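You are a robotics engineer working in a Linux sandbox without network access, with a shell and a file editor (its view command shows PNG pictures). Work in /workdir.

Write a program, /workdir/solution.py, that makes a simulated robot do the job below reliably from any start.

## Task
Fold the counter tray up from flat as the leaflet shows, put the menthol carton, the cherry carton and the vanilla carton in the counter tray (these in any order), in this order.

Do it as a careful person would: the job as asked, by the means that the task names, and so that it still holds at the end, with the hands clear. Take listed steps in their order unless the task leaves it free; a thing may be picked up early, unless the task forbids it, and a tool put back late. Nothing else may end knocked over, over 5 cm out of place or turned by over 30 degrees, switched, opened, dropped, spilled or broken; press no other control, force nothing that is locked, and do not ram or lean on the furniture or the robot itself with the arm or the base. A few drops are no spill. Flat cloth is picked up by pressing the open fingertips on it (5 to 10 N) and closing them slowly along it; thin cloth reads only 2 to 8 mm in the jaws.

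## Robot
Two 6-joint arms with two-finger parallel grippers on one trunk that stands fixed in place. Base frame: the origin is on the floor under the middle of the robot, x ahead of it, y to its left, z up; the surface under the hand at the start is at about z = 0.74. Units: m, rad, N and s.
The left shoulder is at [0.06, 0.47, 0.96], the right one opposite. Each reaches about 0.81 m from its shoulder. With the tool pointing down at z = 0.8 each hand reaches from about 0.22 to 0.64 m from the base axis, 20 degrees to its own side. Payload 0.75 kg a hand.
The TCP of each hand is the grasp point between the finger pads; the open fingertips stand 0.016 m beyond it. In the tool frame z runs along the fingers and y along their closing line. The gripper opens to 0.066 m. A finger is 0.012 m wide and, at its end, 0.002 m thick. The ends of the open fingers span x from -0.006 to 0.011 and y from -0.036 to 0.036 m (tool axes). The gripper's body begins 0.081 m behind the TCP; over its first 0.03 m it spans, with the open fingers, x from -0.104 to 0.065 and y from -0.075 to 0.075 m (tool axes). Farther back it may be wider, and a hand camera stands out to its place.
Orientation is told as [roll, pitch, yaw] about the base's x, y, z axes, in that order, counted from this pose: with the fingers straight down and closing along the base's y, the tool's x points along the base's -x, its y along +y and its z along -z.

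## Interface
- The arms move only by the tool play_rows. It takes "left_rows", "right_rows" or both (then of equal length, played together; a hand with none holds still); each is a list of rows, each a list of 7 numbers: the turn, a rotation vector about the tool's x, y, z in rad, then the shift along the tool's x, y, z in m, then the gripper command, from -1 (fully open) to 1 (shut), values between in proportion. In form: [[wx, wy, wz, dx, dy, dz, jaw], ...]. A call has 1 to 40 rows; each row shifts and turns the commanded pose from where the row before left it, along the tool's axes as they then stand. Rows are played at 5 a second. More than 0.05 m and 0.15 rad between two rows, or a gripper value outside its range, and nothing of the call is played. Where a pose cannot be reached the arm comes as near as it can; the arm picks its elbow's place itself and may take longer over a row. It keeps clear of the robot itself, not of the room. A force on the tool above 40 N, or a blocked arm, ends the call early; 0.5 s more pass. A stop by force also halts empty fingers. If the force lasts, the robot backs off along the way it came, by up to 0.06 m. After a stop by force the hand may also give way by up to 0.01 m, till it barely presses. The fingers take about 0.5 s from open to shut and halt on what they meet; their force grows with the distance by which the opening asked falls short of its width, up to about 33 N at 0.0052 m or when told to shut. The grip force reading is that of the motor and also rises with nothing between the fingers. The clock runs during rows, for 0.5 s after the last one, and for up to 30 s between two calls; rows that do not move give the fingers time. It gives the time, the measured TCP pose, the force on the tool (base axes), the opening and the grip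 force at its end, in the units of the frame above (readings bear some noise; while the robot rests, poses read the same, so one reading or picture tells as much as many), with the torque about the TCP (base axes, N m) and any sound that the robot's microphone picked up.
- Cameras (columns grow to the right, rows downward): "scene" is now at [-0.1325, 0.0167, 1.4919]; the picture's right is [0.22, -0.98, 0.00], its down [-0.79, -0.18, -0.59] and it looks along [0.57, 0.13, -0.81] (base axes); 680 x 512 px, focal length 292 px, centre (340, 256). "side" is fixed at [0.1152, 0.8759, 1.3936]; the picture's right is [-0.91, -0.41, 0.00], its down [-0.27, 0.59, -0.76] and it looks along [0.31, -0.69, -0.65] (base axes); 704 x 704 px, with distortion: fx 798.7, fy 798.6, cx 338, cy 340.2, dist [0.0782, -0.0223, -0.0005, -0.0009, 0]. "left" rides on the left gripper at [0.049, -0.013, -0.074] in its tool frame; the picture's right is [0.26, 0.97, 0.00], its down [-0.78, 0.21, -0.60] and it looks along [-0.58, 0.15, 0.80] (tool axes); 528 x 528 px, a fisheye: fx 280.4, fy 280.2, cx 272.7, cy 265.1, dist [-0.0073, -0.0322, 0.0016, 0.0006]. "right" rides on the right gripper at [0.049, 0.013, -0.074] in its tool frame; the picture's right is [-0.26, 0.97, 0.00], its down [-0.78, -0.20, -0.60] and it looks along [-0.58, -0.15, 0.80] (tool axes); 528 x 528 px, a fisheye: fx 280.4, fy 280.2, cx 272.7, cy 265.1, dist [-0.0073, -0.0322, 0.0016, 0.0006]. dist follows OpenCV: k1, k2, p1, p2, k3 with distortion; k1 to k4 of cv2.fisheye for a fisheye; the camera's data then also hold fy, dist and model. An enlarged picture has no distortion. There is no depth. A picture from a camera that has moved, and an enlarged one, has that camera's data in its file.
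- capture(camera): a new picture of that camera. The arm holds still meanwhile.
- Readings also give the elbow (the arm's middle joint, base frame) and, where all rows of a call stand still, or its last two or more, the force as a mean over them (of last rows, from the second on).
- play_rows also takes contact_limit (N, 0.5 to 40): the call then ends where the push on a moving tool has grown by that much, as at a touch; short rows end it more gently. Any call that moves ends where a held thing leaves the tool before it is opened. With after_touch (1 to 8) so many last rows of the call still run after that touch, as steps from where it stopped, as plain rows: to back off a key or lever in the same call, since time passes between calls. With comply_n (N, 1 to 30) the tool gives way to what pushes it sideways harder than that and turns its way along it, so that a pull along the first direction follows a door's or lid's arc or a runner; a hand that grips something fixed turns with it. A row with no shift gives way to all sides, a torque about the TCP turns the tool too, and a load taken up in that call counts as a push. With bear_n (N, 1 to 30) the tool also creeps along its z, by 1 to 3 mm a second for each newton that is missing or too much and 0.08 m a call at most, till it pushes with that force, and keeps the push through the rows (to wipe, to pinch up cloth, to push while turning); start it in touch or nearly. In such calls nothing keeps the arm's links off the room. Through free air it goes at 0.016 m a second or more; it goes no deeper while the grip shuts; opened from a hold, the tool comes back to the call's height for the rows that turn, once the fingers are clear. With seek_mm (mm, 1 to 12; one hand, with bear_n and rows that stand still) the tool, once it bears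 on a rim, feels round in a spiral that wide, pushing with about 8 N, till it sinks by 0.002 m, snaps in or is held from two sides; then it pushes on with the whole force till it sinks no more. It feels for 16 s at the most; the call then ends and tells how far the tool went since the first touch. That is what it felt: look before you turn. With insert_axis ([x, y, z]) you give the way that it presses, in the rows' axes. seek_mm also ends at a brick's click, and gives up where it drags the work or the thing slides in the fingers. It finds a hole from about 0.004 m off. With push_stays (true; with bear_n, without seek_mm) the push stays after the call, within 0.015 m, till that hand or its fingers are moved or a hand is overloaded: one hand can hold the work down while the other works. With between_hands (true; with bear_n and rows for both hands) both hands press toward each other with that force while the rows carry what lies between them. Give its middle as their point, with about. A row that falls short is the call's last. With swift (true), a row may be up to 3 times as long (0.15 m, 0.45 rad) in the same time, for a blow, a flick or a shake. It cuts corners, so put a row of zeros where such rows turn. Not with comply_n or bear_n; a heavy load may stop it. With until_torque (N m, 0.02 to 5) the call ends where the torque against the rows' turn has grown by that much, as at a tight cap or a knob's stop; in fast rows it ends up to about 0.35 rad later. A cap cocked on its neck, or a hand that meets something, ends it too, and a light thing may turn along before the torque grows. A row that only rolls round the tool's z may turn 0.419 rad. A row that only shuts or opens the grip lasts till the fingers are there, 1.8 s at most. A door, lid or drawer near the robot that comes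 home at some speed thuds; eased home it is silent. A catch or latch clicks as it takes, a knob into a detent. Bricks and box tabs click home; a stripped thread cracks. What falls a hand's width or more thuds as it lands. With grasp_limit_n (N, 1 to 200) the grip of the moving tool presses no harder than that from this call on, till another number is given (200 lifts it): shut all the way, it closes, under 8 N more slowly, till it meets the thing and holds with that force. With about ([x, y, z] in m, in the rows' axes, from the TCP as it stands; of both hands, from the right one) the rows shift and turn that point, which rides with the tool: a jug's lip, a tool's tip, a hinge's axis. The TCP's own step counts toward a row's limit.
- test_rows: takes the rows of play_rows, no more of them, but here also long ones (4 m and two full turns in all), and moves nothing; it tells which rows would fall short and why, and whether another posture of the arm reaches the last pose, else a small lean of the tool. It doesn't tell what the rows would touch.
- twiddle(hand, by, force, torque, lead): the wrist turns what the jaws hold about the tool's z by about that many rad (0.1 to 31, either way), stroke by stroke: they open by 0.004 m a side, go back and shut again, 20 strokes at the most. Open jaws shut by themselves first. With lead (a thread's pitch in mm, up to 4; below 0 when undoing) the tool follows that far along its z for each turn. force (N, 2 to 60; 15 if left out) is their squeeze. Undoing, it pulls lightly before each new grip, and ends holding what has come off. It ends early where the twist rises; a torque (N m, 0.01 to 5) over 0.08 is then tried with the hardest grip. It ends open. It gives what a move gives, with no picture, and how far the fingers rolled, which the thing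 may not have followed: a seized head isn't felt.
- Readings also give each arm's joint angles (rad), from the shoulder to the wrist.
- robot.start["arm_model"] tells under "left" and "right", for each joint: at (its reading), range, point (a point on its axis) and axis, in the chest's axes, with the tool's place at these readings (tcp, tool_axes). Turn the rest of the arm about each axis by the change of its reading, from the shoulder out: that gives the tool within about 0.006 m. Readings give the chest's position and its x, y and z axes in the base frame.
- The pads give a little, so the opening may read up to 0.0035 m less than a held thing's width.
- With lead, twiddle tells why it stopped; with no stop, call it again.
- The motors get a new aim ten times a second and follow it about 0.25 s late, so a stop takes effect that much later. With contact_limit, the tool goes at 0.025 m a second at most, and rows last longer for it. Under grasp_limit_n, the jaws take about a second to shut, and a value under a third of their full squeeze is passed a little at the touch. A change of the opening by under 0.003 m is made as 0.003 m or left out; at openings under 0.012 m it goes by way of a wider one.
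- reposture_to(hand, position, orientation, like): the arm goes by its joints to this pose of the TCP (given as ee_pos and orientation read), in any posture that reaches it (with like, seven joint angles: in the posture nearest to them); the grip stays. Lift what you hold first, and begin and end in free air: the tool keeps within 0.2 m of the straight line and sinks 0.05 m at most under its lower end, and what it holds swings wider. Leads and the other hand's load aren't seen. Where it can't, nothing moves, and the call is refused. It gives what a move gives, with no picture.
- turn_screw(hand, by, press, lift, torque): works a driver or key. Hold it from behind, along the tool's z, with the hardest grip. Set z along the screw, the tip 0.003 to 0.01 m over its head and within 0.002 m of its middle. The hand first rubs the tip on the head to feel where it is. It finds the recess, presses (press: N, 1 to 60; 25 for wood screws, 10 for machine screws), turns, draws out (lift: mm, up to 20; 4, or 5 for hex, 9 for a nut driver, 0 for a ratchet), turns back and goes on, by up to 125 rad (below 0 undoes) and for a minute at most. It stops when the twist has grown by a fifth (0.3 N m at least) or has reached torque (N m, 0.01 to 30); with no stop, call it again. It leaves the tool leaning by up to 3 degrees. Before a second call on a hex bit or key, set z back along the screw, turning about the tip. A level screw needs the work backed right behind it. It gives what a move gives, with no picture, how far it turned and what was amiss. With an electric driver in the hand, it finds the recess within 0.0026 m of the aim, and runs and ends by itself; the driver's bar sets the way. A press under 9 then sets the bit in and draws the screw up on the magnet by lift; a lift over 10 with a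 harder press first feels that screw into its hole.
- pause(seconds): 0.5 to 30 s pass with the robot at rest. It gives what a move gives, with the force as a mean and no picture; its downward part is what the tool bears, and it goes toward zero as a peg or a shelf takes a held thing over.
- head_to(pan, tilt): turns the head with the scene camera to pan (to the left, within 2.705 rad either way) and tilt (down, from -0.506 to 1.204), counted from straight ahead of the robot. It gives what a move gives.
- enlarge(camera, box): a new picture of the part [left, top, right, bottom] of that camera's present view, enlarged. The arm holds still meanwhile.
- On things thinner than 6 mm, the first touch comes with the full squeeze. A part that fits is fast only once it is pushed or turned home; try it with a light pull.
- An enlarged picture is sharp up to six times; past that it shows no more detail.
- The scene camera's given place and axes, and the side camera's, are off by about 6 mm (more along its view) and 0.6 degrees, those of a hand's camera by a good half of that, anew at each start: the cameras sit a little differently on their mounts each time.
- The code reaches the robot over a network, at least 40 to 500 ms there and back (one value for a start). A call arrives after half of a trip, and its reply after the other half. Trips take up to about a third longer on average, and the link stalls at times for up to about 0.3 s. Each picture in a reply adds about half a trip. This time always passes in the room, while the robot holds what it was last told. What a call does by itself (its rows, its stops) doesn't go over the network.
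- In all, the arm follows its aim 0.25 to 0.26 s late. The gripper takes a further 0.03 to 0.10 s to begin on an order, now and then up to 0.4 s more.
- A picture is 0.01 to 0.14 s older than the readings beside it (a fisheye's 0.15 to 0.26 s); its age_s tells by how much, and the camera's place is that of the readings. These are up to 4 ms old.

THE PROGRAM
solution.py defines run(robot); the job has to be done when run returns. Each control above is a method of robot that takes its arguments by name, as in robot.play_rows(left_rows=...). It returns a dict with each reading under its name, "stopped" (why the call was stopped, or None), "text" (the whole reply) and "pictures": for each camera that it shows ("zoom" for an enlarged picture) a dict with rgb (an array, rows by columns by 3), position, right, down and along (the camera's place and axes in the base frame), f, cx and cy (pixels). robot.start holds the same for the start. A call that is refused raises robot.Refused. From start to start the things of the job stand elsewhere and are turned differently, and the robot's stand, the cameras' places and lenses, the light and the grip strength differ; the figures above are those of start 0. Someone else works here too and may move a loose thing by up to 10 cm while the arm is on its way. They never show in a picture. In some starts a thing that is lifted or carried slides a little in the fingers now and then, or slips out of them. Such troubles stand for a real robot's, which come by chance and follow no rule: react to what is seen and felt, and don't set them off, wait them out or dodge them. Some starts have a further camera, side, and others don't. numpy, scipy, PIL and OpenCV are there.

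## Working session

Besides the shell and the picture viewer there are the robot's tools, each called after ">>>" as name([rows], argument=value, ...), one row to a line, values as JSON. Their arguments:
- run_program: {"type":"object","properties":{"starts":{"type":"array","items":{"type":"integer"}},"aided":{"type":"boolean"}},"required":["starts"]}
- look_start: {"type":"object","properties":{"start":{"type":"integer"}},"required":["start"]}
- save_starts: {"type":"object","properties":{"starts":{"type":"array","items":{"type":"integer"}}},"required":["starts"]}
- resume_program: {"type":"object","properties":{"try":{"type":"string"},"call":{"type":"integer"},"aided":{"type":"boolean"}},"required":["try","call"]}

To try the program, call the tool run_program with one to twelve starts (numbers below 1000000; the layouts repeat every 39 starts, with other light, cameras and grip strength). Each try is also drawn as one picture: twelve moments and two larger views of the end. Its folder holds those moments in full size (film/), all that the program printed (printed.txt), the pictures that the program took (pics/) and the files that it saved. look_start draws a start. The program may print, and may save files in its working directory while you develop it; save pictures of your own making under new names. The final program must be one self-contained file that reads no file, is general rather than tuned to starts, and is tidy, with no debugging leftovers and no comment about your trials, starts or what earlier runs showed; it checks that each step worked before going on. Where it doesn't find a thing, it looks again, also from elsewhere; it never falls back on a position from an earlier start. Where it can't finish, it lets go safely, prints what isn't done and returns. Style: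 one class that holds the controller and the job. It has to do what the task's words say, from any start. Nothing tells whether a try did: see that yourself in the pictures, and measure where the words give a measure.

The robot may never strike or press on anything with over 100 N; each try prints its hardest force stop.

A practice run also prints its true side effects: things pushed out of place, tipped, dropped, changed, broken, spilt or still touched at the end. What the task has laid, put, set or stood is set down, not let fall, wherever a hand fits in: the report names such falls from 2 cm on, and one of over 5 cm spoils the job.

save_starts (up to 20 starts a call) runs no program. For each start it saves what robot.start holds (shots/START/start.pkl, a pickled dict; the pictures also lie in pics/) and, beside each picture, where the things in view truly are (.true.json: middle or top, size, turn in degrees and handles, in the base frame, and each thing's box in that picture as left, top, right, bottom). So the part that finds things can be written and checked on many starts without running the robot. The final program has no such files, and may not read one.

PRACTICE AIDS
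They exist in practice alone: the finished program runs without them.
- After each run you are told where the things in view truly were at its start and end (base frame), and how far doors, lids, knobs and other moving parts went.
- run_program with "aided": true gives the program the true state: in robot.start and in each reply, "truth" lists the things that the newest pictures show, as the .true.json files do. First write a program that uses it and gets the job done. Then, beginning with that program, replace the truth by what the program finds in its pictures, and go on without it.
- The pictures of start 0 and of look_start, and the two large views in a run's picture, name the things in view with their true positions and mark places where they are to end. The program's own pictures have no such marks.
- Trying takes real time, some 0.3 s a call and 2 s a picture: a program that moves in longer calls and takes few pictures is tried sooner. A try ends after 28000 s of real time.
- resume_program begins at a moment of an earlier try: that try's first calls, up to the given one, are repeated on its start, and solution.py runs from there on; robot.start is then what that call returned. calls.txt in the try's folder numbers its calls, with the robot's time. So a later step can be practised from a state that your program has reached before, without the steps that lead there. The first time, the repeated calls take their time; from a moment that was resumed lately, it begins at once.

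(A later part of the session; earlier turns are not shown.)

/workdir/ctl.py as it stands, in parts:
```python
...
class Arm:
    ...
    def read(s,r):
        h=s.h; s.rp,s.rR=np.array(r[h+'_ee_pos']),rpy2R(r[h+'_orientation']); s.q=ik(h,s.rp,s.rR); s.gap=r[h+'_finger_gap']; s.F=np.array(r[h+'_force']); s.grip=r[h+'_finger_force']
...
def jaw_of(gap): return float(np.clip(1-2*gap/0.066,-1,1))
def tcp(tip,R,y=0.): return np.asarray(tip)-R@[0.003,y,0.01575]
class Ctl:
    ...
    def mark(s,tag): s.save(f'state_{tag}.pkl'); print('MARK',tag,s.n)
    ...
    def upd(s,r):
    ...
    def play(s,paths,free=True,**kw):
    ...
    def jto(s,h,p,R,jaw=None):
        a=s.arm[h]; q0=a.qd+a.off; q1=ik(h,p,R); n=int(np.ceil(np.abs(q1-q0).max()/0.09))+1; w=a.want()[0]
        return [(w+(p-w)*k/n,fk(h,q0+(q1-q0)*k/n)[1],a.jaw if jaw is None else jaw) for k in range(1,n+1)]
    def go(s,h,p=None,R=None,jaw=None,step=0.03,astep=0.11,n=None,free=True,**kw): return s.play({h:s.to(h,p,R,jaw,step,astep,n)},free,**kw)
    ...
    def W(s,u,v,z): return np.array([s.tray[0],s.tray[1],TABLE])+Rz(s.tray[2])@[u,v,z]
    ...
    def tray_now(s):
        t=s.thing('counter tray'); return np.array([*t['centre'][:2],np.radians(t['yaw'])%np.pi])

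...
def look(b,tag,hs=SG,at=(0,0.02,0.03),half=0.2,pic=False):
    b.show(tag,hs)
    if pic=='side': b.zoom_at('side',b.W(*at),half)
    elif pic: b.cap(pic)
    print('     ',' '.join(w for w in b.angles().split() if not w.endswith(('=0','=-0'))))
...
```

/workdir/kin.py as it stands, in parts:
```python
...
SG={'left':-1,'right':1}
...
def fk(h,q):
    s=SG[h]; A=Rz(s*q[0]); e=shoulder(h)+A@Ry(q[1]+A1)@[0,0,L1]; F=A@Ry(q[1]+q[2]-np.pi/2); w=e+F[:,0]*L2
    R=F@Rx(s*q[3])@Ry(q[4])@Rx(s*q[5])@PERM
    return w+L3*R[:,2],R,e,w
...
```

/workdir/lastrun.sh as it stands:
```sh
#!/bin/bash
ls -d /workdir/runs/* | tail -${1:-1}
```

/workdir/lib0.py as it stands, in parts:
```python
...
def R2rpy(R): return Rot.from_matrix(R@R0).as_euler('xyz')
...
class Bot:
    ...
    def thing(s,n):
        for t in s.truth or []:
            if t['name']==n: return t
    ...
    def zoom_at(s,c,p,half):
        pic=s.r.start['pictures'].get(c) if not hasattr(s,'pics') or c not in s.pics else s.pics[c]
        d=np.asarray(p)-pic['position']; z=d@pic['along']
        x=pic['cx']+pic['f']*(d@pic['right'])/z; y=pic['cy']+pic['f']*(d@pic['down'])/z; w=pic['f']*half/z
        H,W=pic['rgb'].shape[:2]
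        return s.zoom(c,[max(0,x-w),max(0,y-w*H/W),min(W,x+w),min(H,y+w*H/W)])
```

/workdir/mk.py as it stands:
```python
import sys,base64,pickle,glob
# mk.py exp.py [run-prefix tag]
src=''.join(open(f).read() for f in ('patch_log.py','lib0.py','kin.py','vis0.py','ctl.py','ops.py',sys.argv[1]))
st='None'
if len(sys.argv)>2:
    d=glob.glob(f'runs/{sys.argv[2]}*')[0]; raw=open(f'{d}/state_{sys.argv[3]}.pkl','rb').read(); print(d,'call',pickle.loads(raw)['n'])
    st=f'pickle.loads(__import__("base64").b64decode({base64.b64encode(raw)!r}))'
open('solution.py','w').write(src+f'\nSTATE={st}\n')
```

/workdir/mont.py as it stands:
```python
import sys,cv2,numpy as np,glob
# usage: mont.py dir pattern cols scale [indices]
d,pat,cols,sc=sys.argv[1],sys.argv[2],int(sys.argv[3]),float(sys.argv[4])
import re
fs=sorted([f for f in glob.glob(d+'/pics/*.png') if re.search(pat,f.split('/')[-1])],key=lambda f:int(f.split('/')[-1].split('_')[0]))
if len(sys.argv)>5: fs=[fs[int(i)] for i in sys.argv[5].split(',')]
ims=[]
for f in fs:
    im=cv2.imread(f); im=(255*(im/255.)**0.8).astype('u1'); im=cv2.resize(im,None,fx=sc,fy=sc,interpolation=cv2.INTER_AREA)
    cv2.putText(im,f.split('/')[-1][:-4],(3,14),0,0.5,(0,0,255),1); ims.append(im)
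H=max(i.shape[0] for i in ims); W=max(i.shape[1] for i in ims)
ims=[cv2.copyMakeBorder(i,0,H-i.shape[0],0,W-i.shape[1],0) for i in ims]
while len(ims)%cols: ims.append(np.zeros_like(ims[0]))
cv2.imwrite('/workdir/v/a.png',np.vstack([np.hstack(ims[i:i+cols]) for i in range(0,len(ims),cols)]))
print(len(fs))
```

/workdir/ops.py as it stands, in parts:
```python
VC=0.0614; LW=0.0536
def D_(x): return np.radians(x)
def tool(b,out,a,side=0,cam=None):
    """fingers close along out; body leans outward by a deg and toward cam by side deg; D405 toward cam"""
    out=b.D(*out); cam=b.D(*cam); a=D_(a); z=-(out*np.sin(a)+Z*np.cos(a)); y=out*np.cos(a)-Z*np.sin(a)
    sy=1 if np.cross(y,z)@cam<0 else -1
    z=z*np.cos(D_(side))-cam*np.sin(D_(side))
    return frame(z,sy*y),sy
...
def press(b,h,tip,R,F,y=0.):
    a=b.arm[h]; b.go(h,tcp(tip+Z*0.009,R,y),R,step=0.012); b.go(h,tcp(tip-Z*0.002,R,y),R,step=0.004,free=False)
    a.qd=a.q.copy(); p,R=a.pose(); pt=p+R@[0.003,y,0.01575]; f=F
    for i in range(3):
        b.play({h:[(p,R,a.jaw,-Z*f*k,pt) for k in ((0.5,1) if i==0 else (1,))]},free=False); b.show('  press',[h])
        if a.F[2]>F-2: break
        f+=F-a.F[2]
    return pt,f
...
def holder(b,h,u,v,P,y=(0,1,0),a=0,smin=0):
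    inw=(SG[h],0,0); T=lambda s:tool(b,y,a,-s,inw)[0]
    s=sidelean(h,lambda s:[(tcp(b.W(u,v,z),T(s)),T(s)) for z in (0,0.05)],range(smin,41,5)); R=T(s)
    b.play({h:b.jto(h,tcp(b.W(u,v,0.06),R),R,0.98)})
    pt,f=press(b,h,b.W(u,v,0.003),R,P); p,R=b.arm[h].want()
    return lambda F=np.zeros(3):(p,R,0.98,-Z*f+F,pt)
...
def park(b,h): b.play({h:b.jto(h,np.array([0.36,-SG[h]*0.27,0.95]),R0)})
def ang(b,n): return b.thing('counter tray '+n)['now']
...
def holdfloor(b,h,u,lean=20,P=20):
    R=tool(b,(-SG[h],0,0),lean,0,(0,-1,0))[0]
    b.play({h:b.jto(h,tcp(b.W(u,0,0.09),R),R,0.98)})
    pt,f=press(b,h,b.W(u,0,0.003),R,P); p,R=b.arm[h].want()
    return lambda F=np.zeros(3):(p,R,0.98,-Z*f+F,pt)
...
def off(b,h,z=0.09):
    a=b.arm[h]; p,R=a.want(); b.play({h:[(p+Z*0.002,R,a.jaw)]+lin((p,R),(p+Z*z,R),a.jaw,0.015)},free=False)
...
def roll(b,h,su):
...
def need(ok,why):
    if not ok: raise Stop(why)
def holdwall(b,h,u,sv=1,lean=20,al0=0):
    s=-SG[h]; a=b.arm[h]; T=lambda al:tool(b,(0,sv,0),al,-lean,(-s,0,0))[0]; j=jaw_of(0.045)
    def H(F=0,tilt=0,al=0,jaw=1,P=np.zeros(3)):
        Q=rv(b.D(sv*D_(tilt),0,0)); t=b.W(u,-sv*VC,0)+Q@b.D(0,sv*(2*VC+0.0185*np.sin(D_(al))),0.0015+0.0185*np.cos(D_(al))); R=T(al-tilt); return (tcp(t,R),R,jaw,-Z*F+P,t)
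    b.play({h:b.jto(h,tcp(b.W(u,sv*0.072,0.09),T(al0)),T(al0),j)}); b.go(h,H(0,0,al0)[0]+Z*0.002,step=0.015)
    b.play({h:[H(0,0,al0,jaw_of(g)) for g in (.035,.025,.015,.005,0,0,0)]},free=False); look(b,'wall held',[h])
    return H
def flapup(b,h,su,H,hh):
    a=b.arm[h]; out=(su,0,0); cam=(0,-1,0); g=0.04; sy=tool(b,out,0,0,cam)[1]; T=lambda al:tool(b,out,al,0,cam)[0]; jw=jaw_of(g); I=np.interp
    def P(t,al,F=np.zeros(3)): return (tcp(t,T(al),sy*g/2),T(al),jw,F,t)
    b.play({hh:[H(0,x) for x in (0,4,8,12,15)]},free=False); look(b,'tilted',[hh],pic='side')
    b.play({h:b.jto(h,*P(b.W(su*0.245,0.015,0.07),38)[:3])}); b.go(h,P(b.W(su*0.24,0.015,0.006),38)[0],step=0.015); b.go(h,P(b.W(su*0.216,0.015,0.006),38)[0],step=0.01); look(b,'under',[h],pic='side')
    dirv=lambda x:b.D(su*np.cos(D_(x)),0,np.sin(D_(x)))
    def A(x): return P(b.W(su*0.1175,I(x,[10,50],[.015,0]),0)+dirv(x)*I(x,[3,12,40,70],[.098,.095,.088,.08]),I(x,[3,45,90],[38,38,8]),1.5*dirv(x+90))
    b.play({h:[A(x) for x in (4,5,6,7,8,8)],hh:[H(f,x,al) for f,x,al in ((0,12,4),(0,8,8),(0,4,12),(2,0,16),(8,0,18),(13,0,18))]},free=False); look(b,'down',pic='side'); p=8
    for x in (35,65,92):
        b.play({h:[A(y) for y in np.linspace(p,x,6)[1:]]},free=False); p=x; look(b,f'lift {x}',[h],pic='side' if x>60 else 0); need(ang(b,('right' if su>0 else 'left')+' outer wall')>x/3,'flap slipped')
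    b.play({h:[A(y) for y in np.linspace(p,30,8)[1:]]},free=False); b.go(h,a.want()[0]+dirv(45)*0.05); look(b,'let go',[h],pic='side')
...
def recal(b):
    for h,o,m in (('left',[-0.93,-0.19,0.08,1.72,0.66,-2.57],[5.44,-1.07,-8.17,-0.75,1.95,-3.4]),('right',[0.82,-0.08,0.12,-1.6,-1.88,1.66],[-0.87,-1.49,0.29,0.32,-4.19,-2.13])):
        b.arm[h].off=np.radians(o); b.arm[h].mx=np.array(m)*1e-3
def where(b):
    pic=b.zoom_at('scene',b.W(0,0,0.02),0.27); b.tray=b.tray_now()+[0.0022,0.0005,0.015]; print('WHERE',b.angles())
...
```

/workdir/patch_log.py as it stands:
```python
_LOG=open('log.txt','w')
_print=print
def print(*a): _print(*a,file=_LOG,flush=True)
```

>>> resume_program(try="060_start33", call=154, aided=true)

```text
start 33: the program ran to its end; ended at 325 s after 35 calls; force stops 0; side effects: ct tray is still touched; picture: runs/062_start33/film.png
truly, at the start (base frame, m): counter tray middle [0.383, 0.014, 0.741], turned 88.0 degrees; menthol carton middle [0.546, 0.413, 0.762], turned -117.0 degrees; counter tray inside top [0.379, 0.014, 0.743], turned 88.0 degrees; cherry carton middle [0.604, -0.29, 0.762], turned 134.0 degrees; vanilla carton middle [0.396, -0.309, 0.762], turned -142.0 degrees; counter tray right wall top middle [0.388, 0.186, 0.741], turned to 0.0 degrees (shut 90.0, open 0.0); counter tray right outer wall middle [0.387, 0.156, 0.741], turned to 0.0 degrees (shut 90.0, open 0.0); counter tray right inner wall middle [0.389, 0.216, 0.741], turned to 0.0 degrees (shut 90.0, open 0.0); counter tray right back ear middle [0.3, 0.156, 0.741], turned to 0.0 degrees (shut 90.0, open 0.0); counter tray right front ear middle [0.474, 0.151, 0.741], turned to 0.0 degrees (shut 90.0, open 0.0); counter tray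 back wall middle [0.295, 0.016, 0.741], turned to 0.0 degrees (shut 90.0, open 0.0); counter tray front wall middle [0.472, 0.012, 0.741], turned to 0.0 degrees (shut 90.0, open 0.0); counter tray left inner wall middle [0.378, -0.188, 0.741], turned to 0.0 degrees (shut 90.0, open 0.0); counter tray left wall top middle [0.379, -0.158, 0.741], turned to 0.0 degrees (shut 90.0, open 0.0); counter tray left outer wall middle [0.38, -0.129, 0.741], turned to 0.0 degrees (shut 90.0, open 0.0); counter tray left back ear middle [0.293, -0.123, 0.741], turned to 0.0 degrees (shut 90.0, open 0.0)
truly, at the end (base frame, m): counter tray middle [0.4, 0.001, 0.741], turned 80.0 degrees; menthol carton middle [0.546, 0.413, 0.762], turned -117.0 degrees; counter tray inside top [0.396, 0.002, 0.743], turned 80.0 degrees; cherry carton middle [0.604, -0.29, 0.762], turned 134.0 degrees; vanilla carton middle [0.396, -0.309, 0.762], turned -142.0 degrees; counter tray front wall middle [0.463, -0.01, 0.768], turned to 83.9 degrees (shut 90.0, open 0.0); counter tray back wall middle [0.34, 0.012, 0.768], turned to 92.1 degrees (shut 90.0, open 0.0); counter tray left outer wall middle [0.374, -0.139, 0.742], turned to 1.0 degrees (shut 90.0, open 0.0); counter tray left front ear middle [0.455, -0.145, 0.765], turned to -37.9 degrees (shut 90.0, open 0.0); counter tray left back ear middle [0.302, -0.119, 0.767], turned to -32.8 degrees (shut 90.0, open 0.0); counter tray left wall top middle [0.369, -0.169, 0.742], turned to -0.1 degrees (shut 90.0, open 0.0); counter tray left inner wall middle [0.364, -0.197, 0.743], turned to -0.0 degrees (shut 90.0, open 0.0); counter tray right outer wall middle [0.425, 0.141, 0.741], turned to 0.0 degrees (shut 90.0, open 0.0); counter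 tray right front ear middle [0.503, 0.118, 0.765], turned to -38.3 degrees (shut 90.0, open 0.0); counter tray right back ear middle [0.366, 0.149, 0.767], turned to 3.9 degrees (shut 90.0, open 0.0); counter tray right wall top middle [0.43, 0.171, 0.742], turned to 1.3 degrees (shut 90.0, open 0.0)
truly, parts that move: counter tray right wall top turns from 90 (shut) to 0 (open) degrees: 0 at the start, -0.1 to 5.9 on the way, 1.3 at the end; counter tray right outer wall turns from 90 (shut) to 0 (open) degrees: 0 at the start, -7 to 0.1 on the way, 0 at the end; counter tray right inner wall turns from 90 (shut) to 0 (open) degrees: 0 at the start, 0 to 1.2 on the way, 1.1 at the end; counter tray right back ear turns from 90 (shut) to 0 (open) degrees: 0 at the start, -63.1 to 18.9 on the way, 3.9 at the end; counter tray right front ear turns from 90 (shut) to 0 (open) degrees: 0 at the start, -72.8 to 0 on the way, -38.3 at the end; counter tray back wall turns from 90 (shut) to 0 (open) degrees: 0 at the start, 0 to 156.1 on the way, 92.1 at the end; counter tray front wall turns from 90 (shut) to 0 (open) degrees: 0 at the start, 0 to 159.2 on the way, 83.9 at the end; counter tray left inner wall turns from 90 (shut) to 0 (open) degrees: 0 at the start, 0 to 0 on the way, -0 at the end
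```

```bash
cd /workdir; cat $(./lastrun.sh)/log.txt | cut -c1-130; python3 mont.py $(./lastrun.sh) 'zoom' 4 0.55
```

```text
WHERE [0.381, 0.011, 0.741] yaw 88.0 tilt 0 bw=92 lbe=-33 lfe=-38 liw=-0 low=0 lwt=-0 rbe=-33 rfe=-38 riw=-0 row=0 rwt=-0
  press t=274.6 | r tip=[-46.8  -2.1   5.1] e=[ 0.7  1.2 -0.4] a=0.7 F=[ 4.8  5.8 14.4] g=0.0 18.8
  press t=275.5 | r tip=[-46.9  -2.    5.2] e=[ 0.6  1.1 -0.3] a=0.7 F=[ 8.1  8.9 16.7] g=0.0 18.8
  press t=276.3 | r tip=[-46.9  -2.    5.1] e=[ 0.6  1.1 -0.4] a=0.7 F=[ 2.8  3.3 20.4] g=0.0 18.4
swept t=286.3 | l tip=[113.8  54.1  23.3] e=[ 4.6 18.8 -3.5] a=3.8 F=[-13.7  32.4  13.4] g=54.0 0.0
      [0.398, 0.004, 0.744] yaw 81.0 tilt 1 bw=114 fw=93 lbe=-33 lfe=-38 low=2 rbe=19 row=-7 rwt=6
pinched t=288.6 | l tip=[112.9  42.   22.2] e=[ 9.8 17.3 -4.7] a=2.3 F=[ 9.2 11.3 -2.4] g=24.6 0.7
      [0.397, 0.002, 0.744] yaw 82.0 tilt 1 bw=113 fw=93 lbe=-33 lfe=-38 low=2 rbe=18 riw=1 row=-6 rwt=5
back t=291.1 | l tip=[137.1  62.8  28. ] e=[ 1.1 -0.8  0.9] a=0.2 F=[ 4.3 -5.4 -4. ] g=55.6 0.1
      [0.4, 0.0, 0.741] yaw 80.0 tilt 0 bw=92 fw=93 lbe=-33 lfe=-38 low=1 rbe=4 riw=1 rwt=1
pinched t=295.0 | l tip=[94.3 53.1 26.8] e=[ 0.3 -0.7 -0.2] a=0.1 F=[ 5.1 -5.9 -4.1] g=19.7 0.1
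      [0.4, 0.0, 0.741] yaw 80.0 tilt 0 bw=92 fw=93 lbe=-33 lfe=-38 low=1 rbe=4 riw=1 rwt=1
back t=297.5 | l tip=[137.1  62.8  27.4] e=[ 1.1 -0.8  0.3] a=0.3 F=[ 5.3 -5.7 -4. ] g=56.2 0.0
      [0.4, 0.0, 0.741] yaw 80.0 tilt 0 bw=92 fw=93 lbe=-33 lfe=-38 low=1 rbe=4 riw=1 rwt=1
swept t=307.2 | l tip=[ 95.8 -59.8  27.4] e=[1.6 1.3 0.5] a=0.3 F=[-7.3  9.5  2.8] g=56.2 0.0
      [0.4, 0.001, 0.741] yaw 80.0 tilt 0 bw=92 fw=84 lbe=-33 lfe=-38 low=1 rbe=4 rfe=-38 riw=1 rwt=1
pinched t=309.5 | l tip=[ 93.9 -54.3  27.6] e=[ 0.8 -1.1  0.5] a=0.2 F=[-7.7  4.9  1.9] g=20.3 0.0
      [0.4, 0.001, 0.741] yaw 80.0 tilt 0 bw=92 fw=84 lbe=-33 lfe=-38 low=1 rbe=4 rfe=-38 riw=1 rwt=1
back t=312.0 | l tip=[136.  -64.9  26.2] e=[ 1.  -1.9 -0.8] a=0.2 F=[-3.8  2.8  0.5] g=56.2 0.0
      [0.4, 0.001, 0.741] yaw 80.0 tilt 0 bw=92 fw=84 lbe=-33 lfe=-38 low=1 rbe=4 rfe=-38 riw=1 rwt=1
pinched t=315.9 | l tip=[ 94.4 -56.   27.5] e=[ 0.4 -0.6  0.4] a=0.2 F=[-7.8  6.1  1.6] g=16.5 0.1
      [0.4, 0.001, 0.741] yaw 80.0 tilt 0 bw=92 fw=84 lbe=-33 lfe=-38 low=1 rbe=4 rfe=-38 riw=1 rwt=1
back t=318.8 | l tip=[135.9 -64.8  26.2] e=[ 0.8 -1.9 -0.8] a=0.4 F=[-5.1  2.9  2. ] g=55.9 0.1
      [0.4, 0.001, 0.741] yaw 80.0 tilt 0 bw=92 fw=84 lbe=-33 lfe=-38 low=1 rbe=4 rfe=-38 riw=1 rwt=1
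MARK ears 187
WHERE [0.4, 0.001, 0.741] yaw 80.0 tilt 0 bw=92 fw=84 lbe=-33 lfe=-38 liw=-0 low=1 lwt=-0 rbe=4 rfe=-38 row=0 rwt=1
8
```

View /workdir/v/a.png

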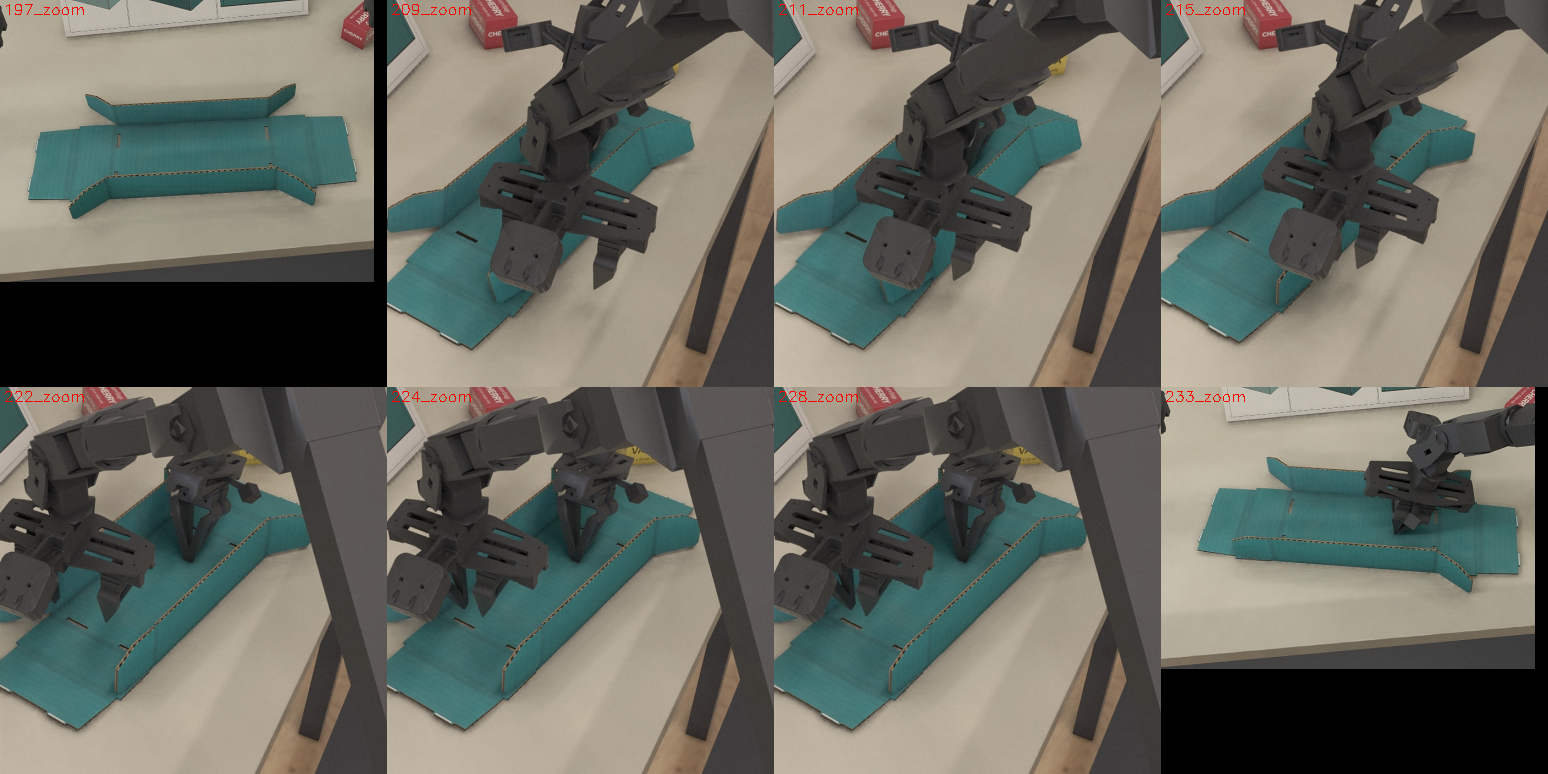

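```bash
cd /workdir; cat > e43.py <<'E'
def job(b):
    recal(b); park(b,'left'); park(b,'right'); where(b); H=holdfloor(b,'right',-0.03); b.mark('held')
    h='left'; su=sv=1
    a=b.arm[h]; R,sy=tool(b,(0,sv,0),0,12,(su,0,0)); g=0.056; z=0.027
    def P(u,v,g): return (tcp(b.W(su*u,sv*v,z),R,-sy*g/2),R,jaw_of(g))
    def A(e,r=0.036): return P(0.11245+r*np.cos(D_(e)),VC-r*np.sin(D_(e)),g)
    w=A(-75); b.play({h:b.jto(h,w[0]+Z*0.06,R,w[2])}); b.go(h,w[0],step=0.015); look(b,'down',[h])
    for e in range(-60,61,12):
        b.play({h:[A(e-6),A(e)]},free=False); look(b,f'e {e}',[h])
        if e%24==12 or ang(b,'back wall')>99: b.zoom_at('scene',b.W(0.13,0.06,0.03),0.09)
        need(ang(b,'back wall')<99,'jam')
E
python3 mk.py e43.py 060 walls
```

```text
runs/060_start33 call 154
```

>>> resume_program(try="060_start33", call=154, aided=true)

```text
start 33: the program ran to its end; ended at 292 s after 23 calls; force stops 0; side effects: ct tray is still touched; ct tray right back ear is still touched; picture: runs/063_start33/film.png
truly, at the start (base frame, m): counter tray middle [0.383, 0.014, 0.741], turned 88.0 degrees; menthol carton middle [0.546, 0.413, 0.762], turned -117.0 degrees; counter tray inside top [0.379, 0.014, 0.743], turned 88.0 degrees; cherry carton middle [0.604, -0.29, 0.762], turned 134.0 degrees; vanilla carton middle [0.396, -0.309, 0.762], turned -142.0 degrees; counter tray right wall top middle [0.388, 0.186, 0.741], turned to 0.0 degrees (shut 90.0, open 0.0); counter tray right outer wall middle [0.387, 0.156, 0.741], turned to 0.0 degrees (shut 90.0, open 0.0); counter tray right inner wall middle [0.389, 0.216, 0.741], turned to 0.0 degrees (shut 90.0, open 0.0); counter tray right back ear middle [0.3, 0.156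, 0.741], turned to 0.0 degrees (shut 90.0, open 0.0); counter tray right front ear middle [0.474, 0.151, 0.741], turned to 0.0 degrees (shut 90.0, open 0.0); counter tray back wall middle [0.295, 0.016, 0.741], turned to 0.0 degrees (shut 90.0, open 0.0); counter tray front wall middle [0.472, 0.012, 0.741], turned to 0.0 degrees (shut 90.0, open 0.0); counter tray left inner wall middle [0.378, -0.188, 0.741], turned to 0.0 degrees (shut 90.0, open 0.0); counter tray left wall top middle [0.379, -0.158, 0.741], turned to 0.0 degrees (shut 90.0, open 0.0); counter tray left outer wall middle [0.38, -0.129, 0.741], turned to 0.0 degrees (shut 90.0, open 0.0); counter tray left back ear middle [0.293, -0.123, 0.741], turned to 0.0 degrees (shut 90.0, open 0.0)
truly, at the end (base frame, m): counter tray middle [0.383, 0.013, 0.743], turned 88.0 degrees; menthol carton middle [0.546, 0.413, 0.762], turned -117.0 degrees; counter tray inside top [0.379, 0.013, 0.744], turned 88.0 degrees; cherry carton middle [0.604, -0.29, 0.762], turned 134.0 degrees; vanilla carton middle [0.396, -0.309, 0.762], turned -142.0 degrees; counter tray right back ear middle [0.341, 0.152, 0.767], turned to 21.8 degrees (shut 90.0, open 0.0); counter tray front wall middle [0.443, 0.011, 0.769], turned to 92.9 degrees (shut 90.0, open 0.0); counter tray back wall middle [0.327, 0.015, 0.769], turned to 102.9 degrees (shut 90.0, open 0.0); counter tray right outer wall middle [0.387, 0.156, 0.743], turned to -3.4 degrees (shut 90.0, open 0.0); counter tray right wall top middle [0.388, 0.186, 0.741], turned to 3.2 degrees (shut 90.0, open 0.0); counter tray right inner wall middle [0.389, 0.215, 0.742], turned to 0.0 degrees (shut 90.0, open 0.0); counter tray left outer wall middle [0.378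, -0.129, 0.741], turned to 0.8 degrees (shut 90.0, open 0.0); counter tray left front ear middle [0.456, -0.123, 0.767], turned to -37.9 degrees (shut 90.0, open 0.0); counter tray left back ear middle [0.308, -0.12, 0.769], turned to -32.9 degrees (shut 90.0, open 0.0); counter tray left wall top middle [0.377, -0.159, 0.742], turned to -0.0 degrees (shut 90.0, open 0.0); counter tray right front ear middle [0.464, 0.144, 0.77], turned to -37.9 degrees (shut 90.0, open 0.0)
truly, parts that move: counter tray right wall top turns from 90 (shut) to 0 (open) degrees: 0 at the start, -0.1 to 3.2 on the way, 3.2 at the end; counter tray right outer wall turns from 90 (shut) to 0 (open) degrees: 0 at the start, -3.4 to 0.1 on the way, -3.4 at the end; counter tray right inner wall turns from 90 (shut) to 0 (open) degrees: 0 at the start, 0 to 0 on the way, 0 at the end; counter tray right back ear turns from 90 (shut) to 0 (open) degrees: 0 at the start, -32.9 to 21.8 on the way, 21.8 at the end; counter tray right front ear turns from 90 (shut) to 0 (open) degrees: 0 at the start, -38 to 0 on the way, -37.9 at the end; counter tray back wall turns from 90 (shut) to 0 (open) degrees: 0 at the start, 0 to 102.9 on the way, 102.9 at the end; counter tray front wall turns from 90 (shut) to 0 (open) degrees: 0 at the start, 0 to 93 on the way, 92.9 at the end; counter tray left inner wall turns from 90 (shut) to 0 (open) degrees: 0 at the start, 0 to 0 on the way, -0 at the end
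```

```bash
cd /workdir; cat $(./lastrun.sh)/log.txt | cut -c1-130; python3 mont.py $(./lastrun.sh) 'zoom' 3 0.65
```

```text
WHERE [0.381, 0.011, 0.741] yaw 88.0 tilt 0 bw=92 lbe=-33 lfe=-38 liw=-0 low=0 lwt=-0 rbe=-33 rfe=-38 riw=-0 row=0 rwt=-0
  press t=274.7 | r tip=[-26.8  -1.6   5.2] e=[ 1.   0.8 -0.3] a=0.5 F=[ 5.   6.  14.2] g=0.0 18.8
  press t=275.6 | r tip=[-26.8  -1.6   5.3] e=[ 1.   0.7 -0.3] a=0.6 F=[ 8.1  8.  19.8] g=0.0 18.8
MARK held 162
down t=282.1 | l tip=[120.7 123.4  27.1] e=[ 0.7 -1.   0.1] a=0.4 F=[ 0.2 -2.5  2.7] g=55.6 0.1
      [0.383, 0.014, 0.741] yaw 88.0 tilt 0 bw=92 fw=93 lbe=-33 lfe=-38 rbe=-33
e -60 t=283.2 | l tip=[128.  119.   27.8] e=[ 1.5 -2.4  0.8] a=0.4 F=[ 3.  -6.  -4.7] g=55.6 0.1
      [0.383, 0.014, 0.741] yaw 88.0 tilt 0 bw=92 fw=93 lbe=-33 lfe=-38 rbe=-30
e -48 t=284.5 | l tip=[134.2 114.7  28. ] e=[ 1.4 -2.3  0.9] a=0.4 F=[ 3.1 -6.9 -4.8] g=55.6 0.1
      [0.383, 0.014, 0.741] yaw 88.0 tilt 0 bw=92 fw=93 lbe=-33 rbe=-22 rfe=-38
e -36 t=285.5 | l tip=[140.8 111.1  28.2] e=[-0.5 -0.7  1.1] a=0.4 F=[ 3.5 -4.  -4.8] g=55.6 0.2
      [0.383, 0.014, 0.741] yaw 88.0 tilt 0 bw=92 fw=93 lbe=-33 rbe=-16 rfe=-38
e -24 t=286.8 | l tip=[145.4 105.6  26.8] e=[-1.5  0.1 -0.2] a=0.4 F=[-4.9  4.6  3.6] g=55.6 0.1
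      [0.383, 0.014, 0.741] yaw 88.0 tilt 0 bw=92 fw=93 lbe=-33 rbe=-8 rfe=-38
e -12 t=287.9 | l tip=[146.5  97.5  26.3] e=[-0.6 -1.1 -0.7] a=0.3 F=[-4.9  4.7  2.2] g=55.6 0.0
      [0.383, 0.013, 0.741] yaw 88.0 tilt 0 bw=93 fw=93 lbe=-33 rbe=4 rfe=-38
e 0 t=289.2 | l tip=[147.9  90.5  26.4] e=[-1.1 -0.6 -0.6] a=0.5 F=[-5.8  4.6  1.8] g=55.6 0.1
      [0.383, 0.013, 0.741] yaw 88.0 tilt 0 bw=94 fw=93 lbe=-33 rbe=14 rfe=-38
e 12 t=290.2 | l tip=[147.5  84.7  26.5] e=[-2.8 -0.2 -0.5] a=0.4 F=[-7.7  5.3  4. ] g=55.1 0.0
      [0.383, 0.013, 0.741] yaw 88.0 tilt 0 bw=96 fw=93 lbe=-33 rbe=22 rfe=-38
e 24 t=291.6 | l tip=[146.7  78.3  26.9] e=[-3.4  1.3 -0.1] a=0.5 F=[-10.7  10.7   7.2] g=54.5 0.0
      [0.383, 0.013, 0.743] yaw 88.0 tilt 1 bw=103 fw=93 lbe=-33 low=1 rbe=22 rfe=-38 row=-3 rwt=3
STOP jam
6
```

View /workdir/v/a.png

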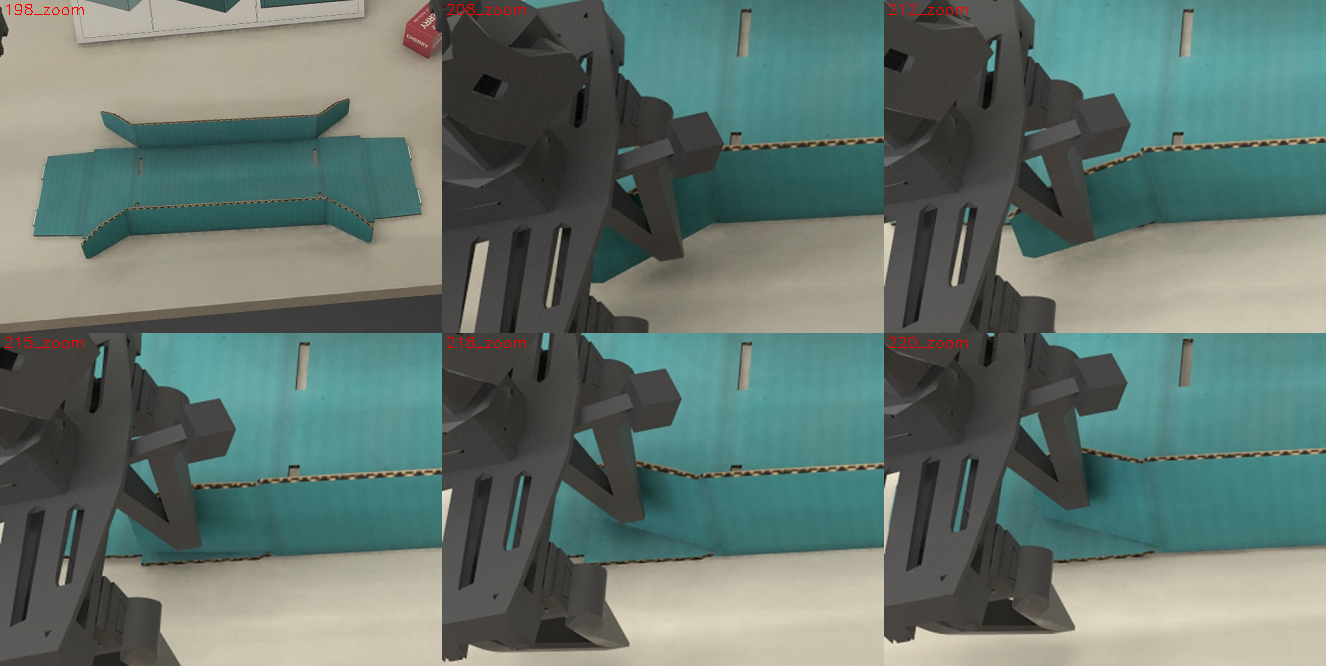

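```bash
cd /workdir
cat >> ops.py <<'E'
def prop(b,h,u,sv,F=18):
    s=-SG[h]; T=lambda al:tool(b,(0,sv,0),al,22,(s,0,0))[0]; a=b.arm[h]
    b.play({h:b.jto(h,tcp(b.W(u,sv*0.03,0.085),T(0)),T(0),0.98)})
    pt,f=press(b,h,b.W(u,sv*0.03,0.003),T(0),F)
    return lambda al,P=np.zeros(3):(tcp(pt,T(al)),T(al),0.98,-Z*f+P,pt)
def ear3(b,h,hh,su,sv,gaps=(0.024,0.02),e0=-72):
    H=prop(b,hh,su*0.0,sv); b.play({hh:[H(x) for x in (4,8,11)]},free=False); b.tray=b.tray_now()+[0.0022,0.0005,0.015]; look(b,'prop',[hh])
    a=b.arm[h]; R,sy=tool(b,(0,sv,0),0,12,(su,0,0)); g=0.056; z=0.027
    def P(u,v,g): return (tcp(b.W(su*u,sv*v,z),R,-sy*g/2),R,jaw_of(g))
    def A(e,r=0.036): return P(0.11245+r*np.cos(D_(e)),VC+0.006-r*np.sin(D_(e)),g)
    def C(x,vo=0.067): return P(0.095,vo-x,x)
    w=A(e0); b.play({h:b.jto(h,w[0]+Z*0.06,R,w[2])}); b.go(h,w[0],step=0.015)
    b.play({h:[A(e) for e in np.linspace(e0,120,14)]},free=False); look(b,'swept',[h]); b.zoom_at('scene',b.W(su*0.09,sv*0.04,0.03),0.1)
    need(b.thing('counter tray')['tilt']<1,'jam')
    for x in gaps:
        b.play({h:[C(y) for y in np.r_[0.045,0.036,np.linspace(0.03,x,3),x,x]]},free=False); look(b,'pinched',[h]); b.zoom_at('scene',b.W(su*0.09,sv*0.04,0.03),0.1)
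        b.play({h:[C(0.03),C(0.036)]+[A(e) for e in (120,105,90,75,60,45)]},free=False); look(b,'back',[h])
        if x!=gaps[-1]: b.play({h:[A(e) for e in np.linspace(45,120,6)]},free=False)
    off(b,h,0.06); b.play({hh:[H(x) for x in (6,0)]},free=False); off(b,hh); look(b,'off',[])
E
cat > e44.py <<'E'
def job(b):
    recal(b); park(b,'left'); park(b,'right'); where(b)
    ear3(b,'left','right',1,1); b.mark('ear1'); ear3(b,'left','right',1,-1,(0.018,0.014)); b.mark('ears'); park(b,'left'); park(b,'right'); where(b)
E
python3 mk.py e44.py 060 walls
```

```text
runs/060_start33 call 154
```

>>> resume_program(try="060_start33", call=154, aided=true)

```text
start 33: the program ran to its end; ended at 347 s after 46 calls; force stops 0; side effects: none; picture: runs/064_start33/film.png
truly, at the start (base frame, m): counter tray middle [0.383, 0.014, 0.741], turned 88.0 degrees; menthol carton middle [0.546, 0.413, 0.762], turned -117.0 degrees; counter tray inside top [0.379, 0.014, 0.743], turned 88.0 degrees; cherry carton middle [0.604, -0.29, 0.762], turned 134.0 degrees; vanilla carton middle [0.396, -0.309, 0.762], turned -142.0 degrees; counter tray right wall top middle [0.388, 0.186, 0.741], turned to 0.0 degrees (shut 90.0, open 0.0); counter tray right outer wall middle [0.387, 0.156, 0.741], turned to 0.0 degrees (shut 90.0, open 0.0); counter tray right inner wall middle [0.389, 0.216, 0.741], turned to 0.0 degrees (shut 90.0, open 0.0); counter tray right back ear middle [0.3, 0.156, 0.741], turned to 0.0 degrees (shut 90.0, open 0.0); counter tray right front ear middle [0.474, 0.151, 0.741], turned to 0.0 degrees (shut 90.0, open 0.0); counter tray back wall middle [0.295, 0.016, 0.741], turned to 0.0 degrees (shut 90.0, open 0.0); counter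 tray front wall middle [0.472, 0.012, 0.741], turned to 0.0 degrees (shut 90.0, open 0.0); counter tray left inner wall middle [0.378, -0.188, 0.741], turned to 0.0 degrees (shut 90.0, open 0.0); counter tray left wall top middle [0.379, -0.158, 0.741], turned to 0.0 degrees (shut 90.0, open 0.0); counter tray left outer wall middle [0.38, -0.129, 0.741], turned to 0.0 degrees (shut 90.0, open 0.0); counter tray left back ear middle [0.293, -0.123, 0.741], turned to 0.0 degrees (shut 90.0, open 0.0)
truly, at the end (base frame, m): counter tray middle [0.38, 0.006, 0.741], turned 90.0 degrees; menthol carton middle [0.546, 0.413, 0.762], turned -117.0 degrees; counter tray inside top [0.376, 0.006, 0.743], turned 90.0 degrees; cherry carton middle [0.604, -0.29, 0.762], turned 134.0 degrees; vanilla carton middle [0.396, -0.309, 0.762], turned -142.0 degrees; counter tray right inner wall middle [0.378, 0.208, 0.742], turned to -0.0 degrees (shut 90.0, open 0.0); counter tray left inner wall middle [0.381, -0.195, 0.742], turned to -0.0 degrees (shut 90.0, open 0.0); counter tray right wall top middle [0.378, 0.179, 0.742], turned to -0.1 degrees (shut 90.0, open 0.0); counter tray right back ear middle [0.34, 0.123, 0.771], turned to 80.8 degrees (shut 90.0, open 0.0); counter tray left wall top middle [0.381, -0.166, 0.742], turned to -0.1 degrees (shut 90.0, open 0.0); counter tray left back ear middle [0.301, -0.129, 0.764], turned to -32.7 degrees (shut 90.0, open 0.0); counter tray right front ear middle [0.417, 0.12, 0.77], turned to 88.2 degrees (shut 90.0, open 0.0); counter tray right outer wall middle [0.378, 0.149, 0.742], turned to 0.1 degrees (shut 90.0, open 0.0); counter tray left outer wall middle [0.381, -0.136, 0.742], turned to 0.6 degrees (shut 90.0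, open 0.0); counter tray left front ear middle [0.462, -0.127, 0.764], turned to -37.6 degrees (shut 90.0, open 0.0); counter tray back wall middle [0.314, 0.006, 0.768], turned to 81.3 degrees (shut 90.0, open 0.0)
truly, parts that move: counter tray right wall top turns from 90 (shut) to 0 (open) degrees: 0 at the start, -0.1 to 0 on the way, -0.1 at the end; counter tray right outer wall turns from 90 (shut) to 0 (open) degrees: 0 at the start, 0 to 0.2 on the way, 0.1 at the end; counter tray right inner wall turns from 90 (shut) to 0 (open) degrees: 0 at the start, 0 to 0 on the way, -0 at the end; counter tray right back ear turns from 90 (shut) to 0 (open) degrees: 0 at the start, -32.9 to 147.8 on the way, 80.8 at the end; counter tray right front ear turns from 90 (shut) to 0 (open) degrees: 0 at the start, -38 to 167.1 on the way, 88.2 at the end; counter tray back wall turns from 90 (shut) to 0 (open) degrees: 0 at the start, 0 to 92 on the way, 81.3 at the end; counter tray front wall turns from 90 (shut) to 0 (open) degrees: 0 at the start, 0 to 93 on the way, 81.5 at the end; counter tray left inner wall turns from 90 (shut) to 0 (open) degrees: 0 at the start, 0 to 0 on the way, -0 at the end
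```

```bash
cd /workdir; cat $(./lastrun.sh)/log.txt | grep -v '^  press'| cut -c1-130; python3 mont.py $(./lastrun.sh) 'zoom' 4 0.55
```

```text
WHERE [0.381, 0.011, 0.741] yaw 88.0 tilt 0 bw=92 lbe=-33 lfe=-38 liw=-0 low=0 lwt=-0 rbe=-33 rfe=-38 riw=-0 row=0 rwt=-0
prop t=279.4 | r tip=[ 2.8 29.3  7.3] e=[-0.7 -1.6 -0. ] a=0.4 F=[ 7.3 11.7  9.6] g=0.0 18.5
      [0.381, 0.01, 0.741] yaw 88.0 tilt 0 bw=85 fw=93 lbe=-33 lfe=-38 rbe=-33 rfe=-38
swept t=289.2 | l tip=[96.1 64.3 26.3] e=[ 0.1  1.6 -0.7] a=0.3 F=[-4.5  5.9  1.7] g=55.9 0.5
      [0.381, 0.009, 0.741] yaw 88.0 tilt 0 bw=85 fw=93 lbe=-33 lfe=-38 rbe=129 rfe=-38
pinched t=291.6 | l tip=[94.8 54.1 28.9] e=[ 0.9 -0.1  1.8] a=0.4 F=[ 6.7 -4.3 -4. ] g=23.0 0.8
      [0.381, 0.008, 0.741] yaw 87.0 tilt 0 bw=84 fw=93 lbe=-33 rbe=139 rfe=-38
back t=294.0 | l tip=[136.9  69.4  27.5] e=[ 0.5 -1.   0.5] a=0.3 F=[ 4.  -5.6 -4.1] g=55.6 0.0
      [0.381, 0.008, 0.741] yaw 87.0 tilt 0 bw=82 fw=93 lbe=-33 rbe=74 rfe=-38
pinched t=298.0 | l tip=[94.  55.3 28.5] e=[ 1.7 -0.9  1.4] a=0.6 F=[ 6.5 -5.1 -4. ] g=18.4 0.1
      [0.382, 0.006, 0.741] yaw 86.0 tilt 0 bw=83 fw=93 lbe=-33 rbe=148 rfe=-38
back t=300.6 | l tip=[136.7  69.8  27.3] e=[ 0.1 -1.1  0.3] a=0.3 F=[ 5.1 -5.6 -3.8] g=56.4 0.1
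      [0.382, 0.006, 0.741] yaw 86.0 tilt 0 bw=81 fw=93 lbe=-33 rbe=81 rfe=-38
off t=305.6
      [0.382, 0.007, 0.741] yaw 86.0 tilt 0 bw=81 fw=93 lbe=-33 rbe=81 rfe=-38
MARK ear1 177
prop t=313.6 | r tip=[  4.5 -30.7   6.6] e=[ 0.  -1.  -0.9] a=0.2 F=[-7.2 -6.3 16.5] g=0.0 18.8
      [0.382, 0.008, 0.741] yaw 86.0 tilt 0 bw=81 fw=82 lbe=-33 rbe=81 rfe=-38
swept t=321.6 | l tip=[ 98.3 -61.4  20.9] e=[-2.4  3.8 -6. ] a=1.0 F=[-7.7  7.1  1.3] g=56.4 0.2
      [0.382, 0.008, 0.741] yaw 86.0 tilt 0 bw=81 fw=82 lbe=-33 rbe=81 rfe=124
pinched t=323.8 | l tip=[ 98.3 -54.6  19.7] e=[-3.   3.3 -7.2] a=1.2 F=[-9.   7.   1.2] g=18.6 0.3
      [0.38, 0.007, 0.741] yaw 89.0 tilt 0 bw=81 fw=82 lbe=-33 rbe=81 rfe=152
back t=326.3 | l tip=[138.6 -66.2  21.8] e=[-3.6  0.8 -5.2] a=0.7 F=[-5.5  3.9  1.3] g=55.6 0.1
      [0.38, 0.007, 0.741] yaw 89.0 tilt 0 bw=81 fw=82 lbe=-33 rbe=81 rfe=80
pinched t=330.2 | l tip=[ 97.  -55.1  20. ] e=[-4.5  2.1 -6.9] a=1.2 F=[-9.1  5.9  2. ] g=14.6 0.4
      [0.38, 0.007, 0.741] yaw 90.0 tilt 0 bw=81 fw=82 lbe=-33 low=1 rbe=81 rfe=167
back t=332.8 | l tip=[138.9 -66.   21.9] e=[-3.7  1.1 -5. ] a=0.9 F=[-7.6  5.1  0.8] g=55.9 0.1
      [0.38, 0.007, 0.741] yaw 90.0 tilt 0 bw=81 fw=82 lbe=-33 low=1 rbe=81 rfe=88
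off t=337.6
      [0.38, 0.006, 0.741] yaw 90.0 tilt 0 bw=81 fw=82 lbe=-33 low=1 rbe=81 rfe=88
MARK ears 197
WHERE [0.38, 0.006, 0.741] yaw 90.0 tilt 0 bw=81 lbe=-33 lfe=-38 liw=-0 low=1 lwt=-0 rbe=81 rfe=88 riw=-0 row=0 rwt=-0
8
```

View /workdir/v/a.png

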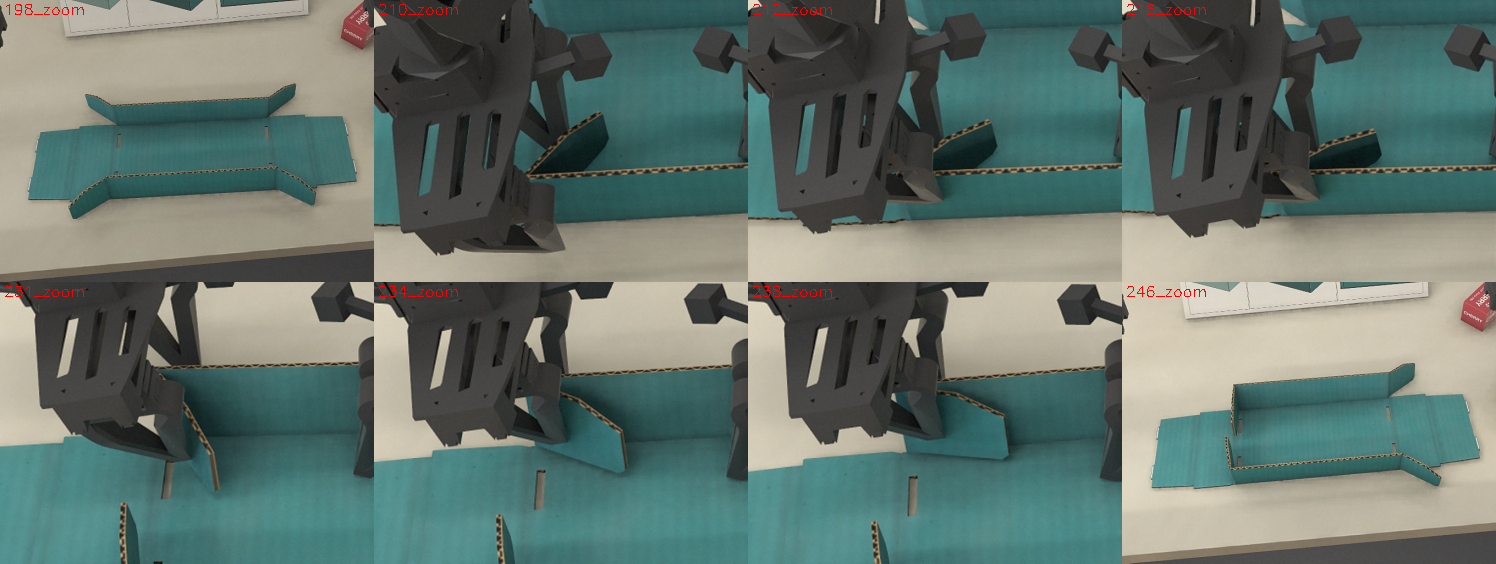

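```bash
cd /workdir
python3 - <<'E'
s=open('ops.py').read()
s=s.replace("((0,12,4),(0,8,8),(0,4,12),(2,0,16),(8,0,18),(13,0,18))","((0,12,1),(0,8,2),(0,4,3),(2,0,3),(8,0,3),(13,0,3))")
s+='''
def sync(b,h):
    a=b.arm[h]; p,R=fk(h,a.qc)[:2]; q0=a.q.copy()
    b.upd(b.r.reposture_to(hand=h,position=p.tolist(),orientation=R2rpy(R).tolist(),like=np.insert(a.qc,2,0).tolist())); print('sync',h,np.round((a.q-q0)*1e3))
def nudge(b,h,u,sv):
    H=holdwall(b,h,u,sv,al0=6); b.play({h:[H(5,0,x) for x in (3,0,-3,-5)]},free=False); look(b,'in',[h])
    b.play({h:[H(2,0,-2,jaw_of(x)) for x in (0.004,.01,.02,.03,.045)]},free=False); off(b,h); look(b,'free',[h])
'''
open('ops.py','w').write(s)
E
cat > e45.py <<'E'
def job(b):
    recal(b); park(b,'left'); park(b,'right'); where(b)
    ear3(b,'left','right',1,1,(0.012,)); ear3(b,'left','right',1,-1,(0.012,)); park(b,'left'); park(b,'right'); sync(b,'left'); sync(b,'right'); where(b); b.mark('ears')
    nudge(b,'right',-0.03,-1); b.tray=b.tray_now()+[0.0022,0.0005,0.015]
    H=holdwall(b,'right',-0.03,1,al0=6); b.tray=b.tray_now()+[0.0022,0.0005,0.015]; flapup(b,'left',1,H,'right'); 
    b.play({'right':[H(12,0,x) for x in (0,-3)]},free=False); b.tray=b.tray_now()+[0.0022,0.0005,0.015]; b.mark('flap')
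    roll(b,'left',1); park(b,'left'); where(b)
E
python3 mk.py e45.py 060 walls
```

```text
runs/060_start33 call 154
```

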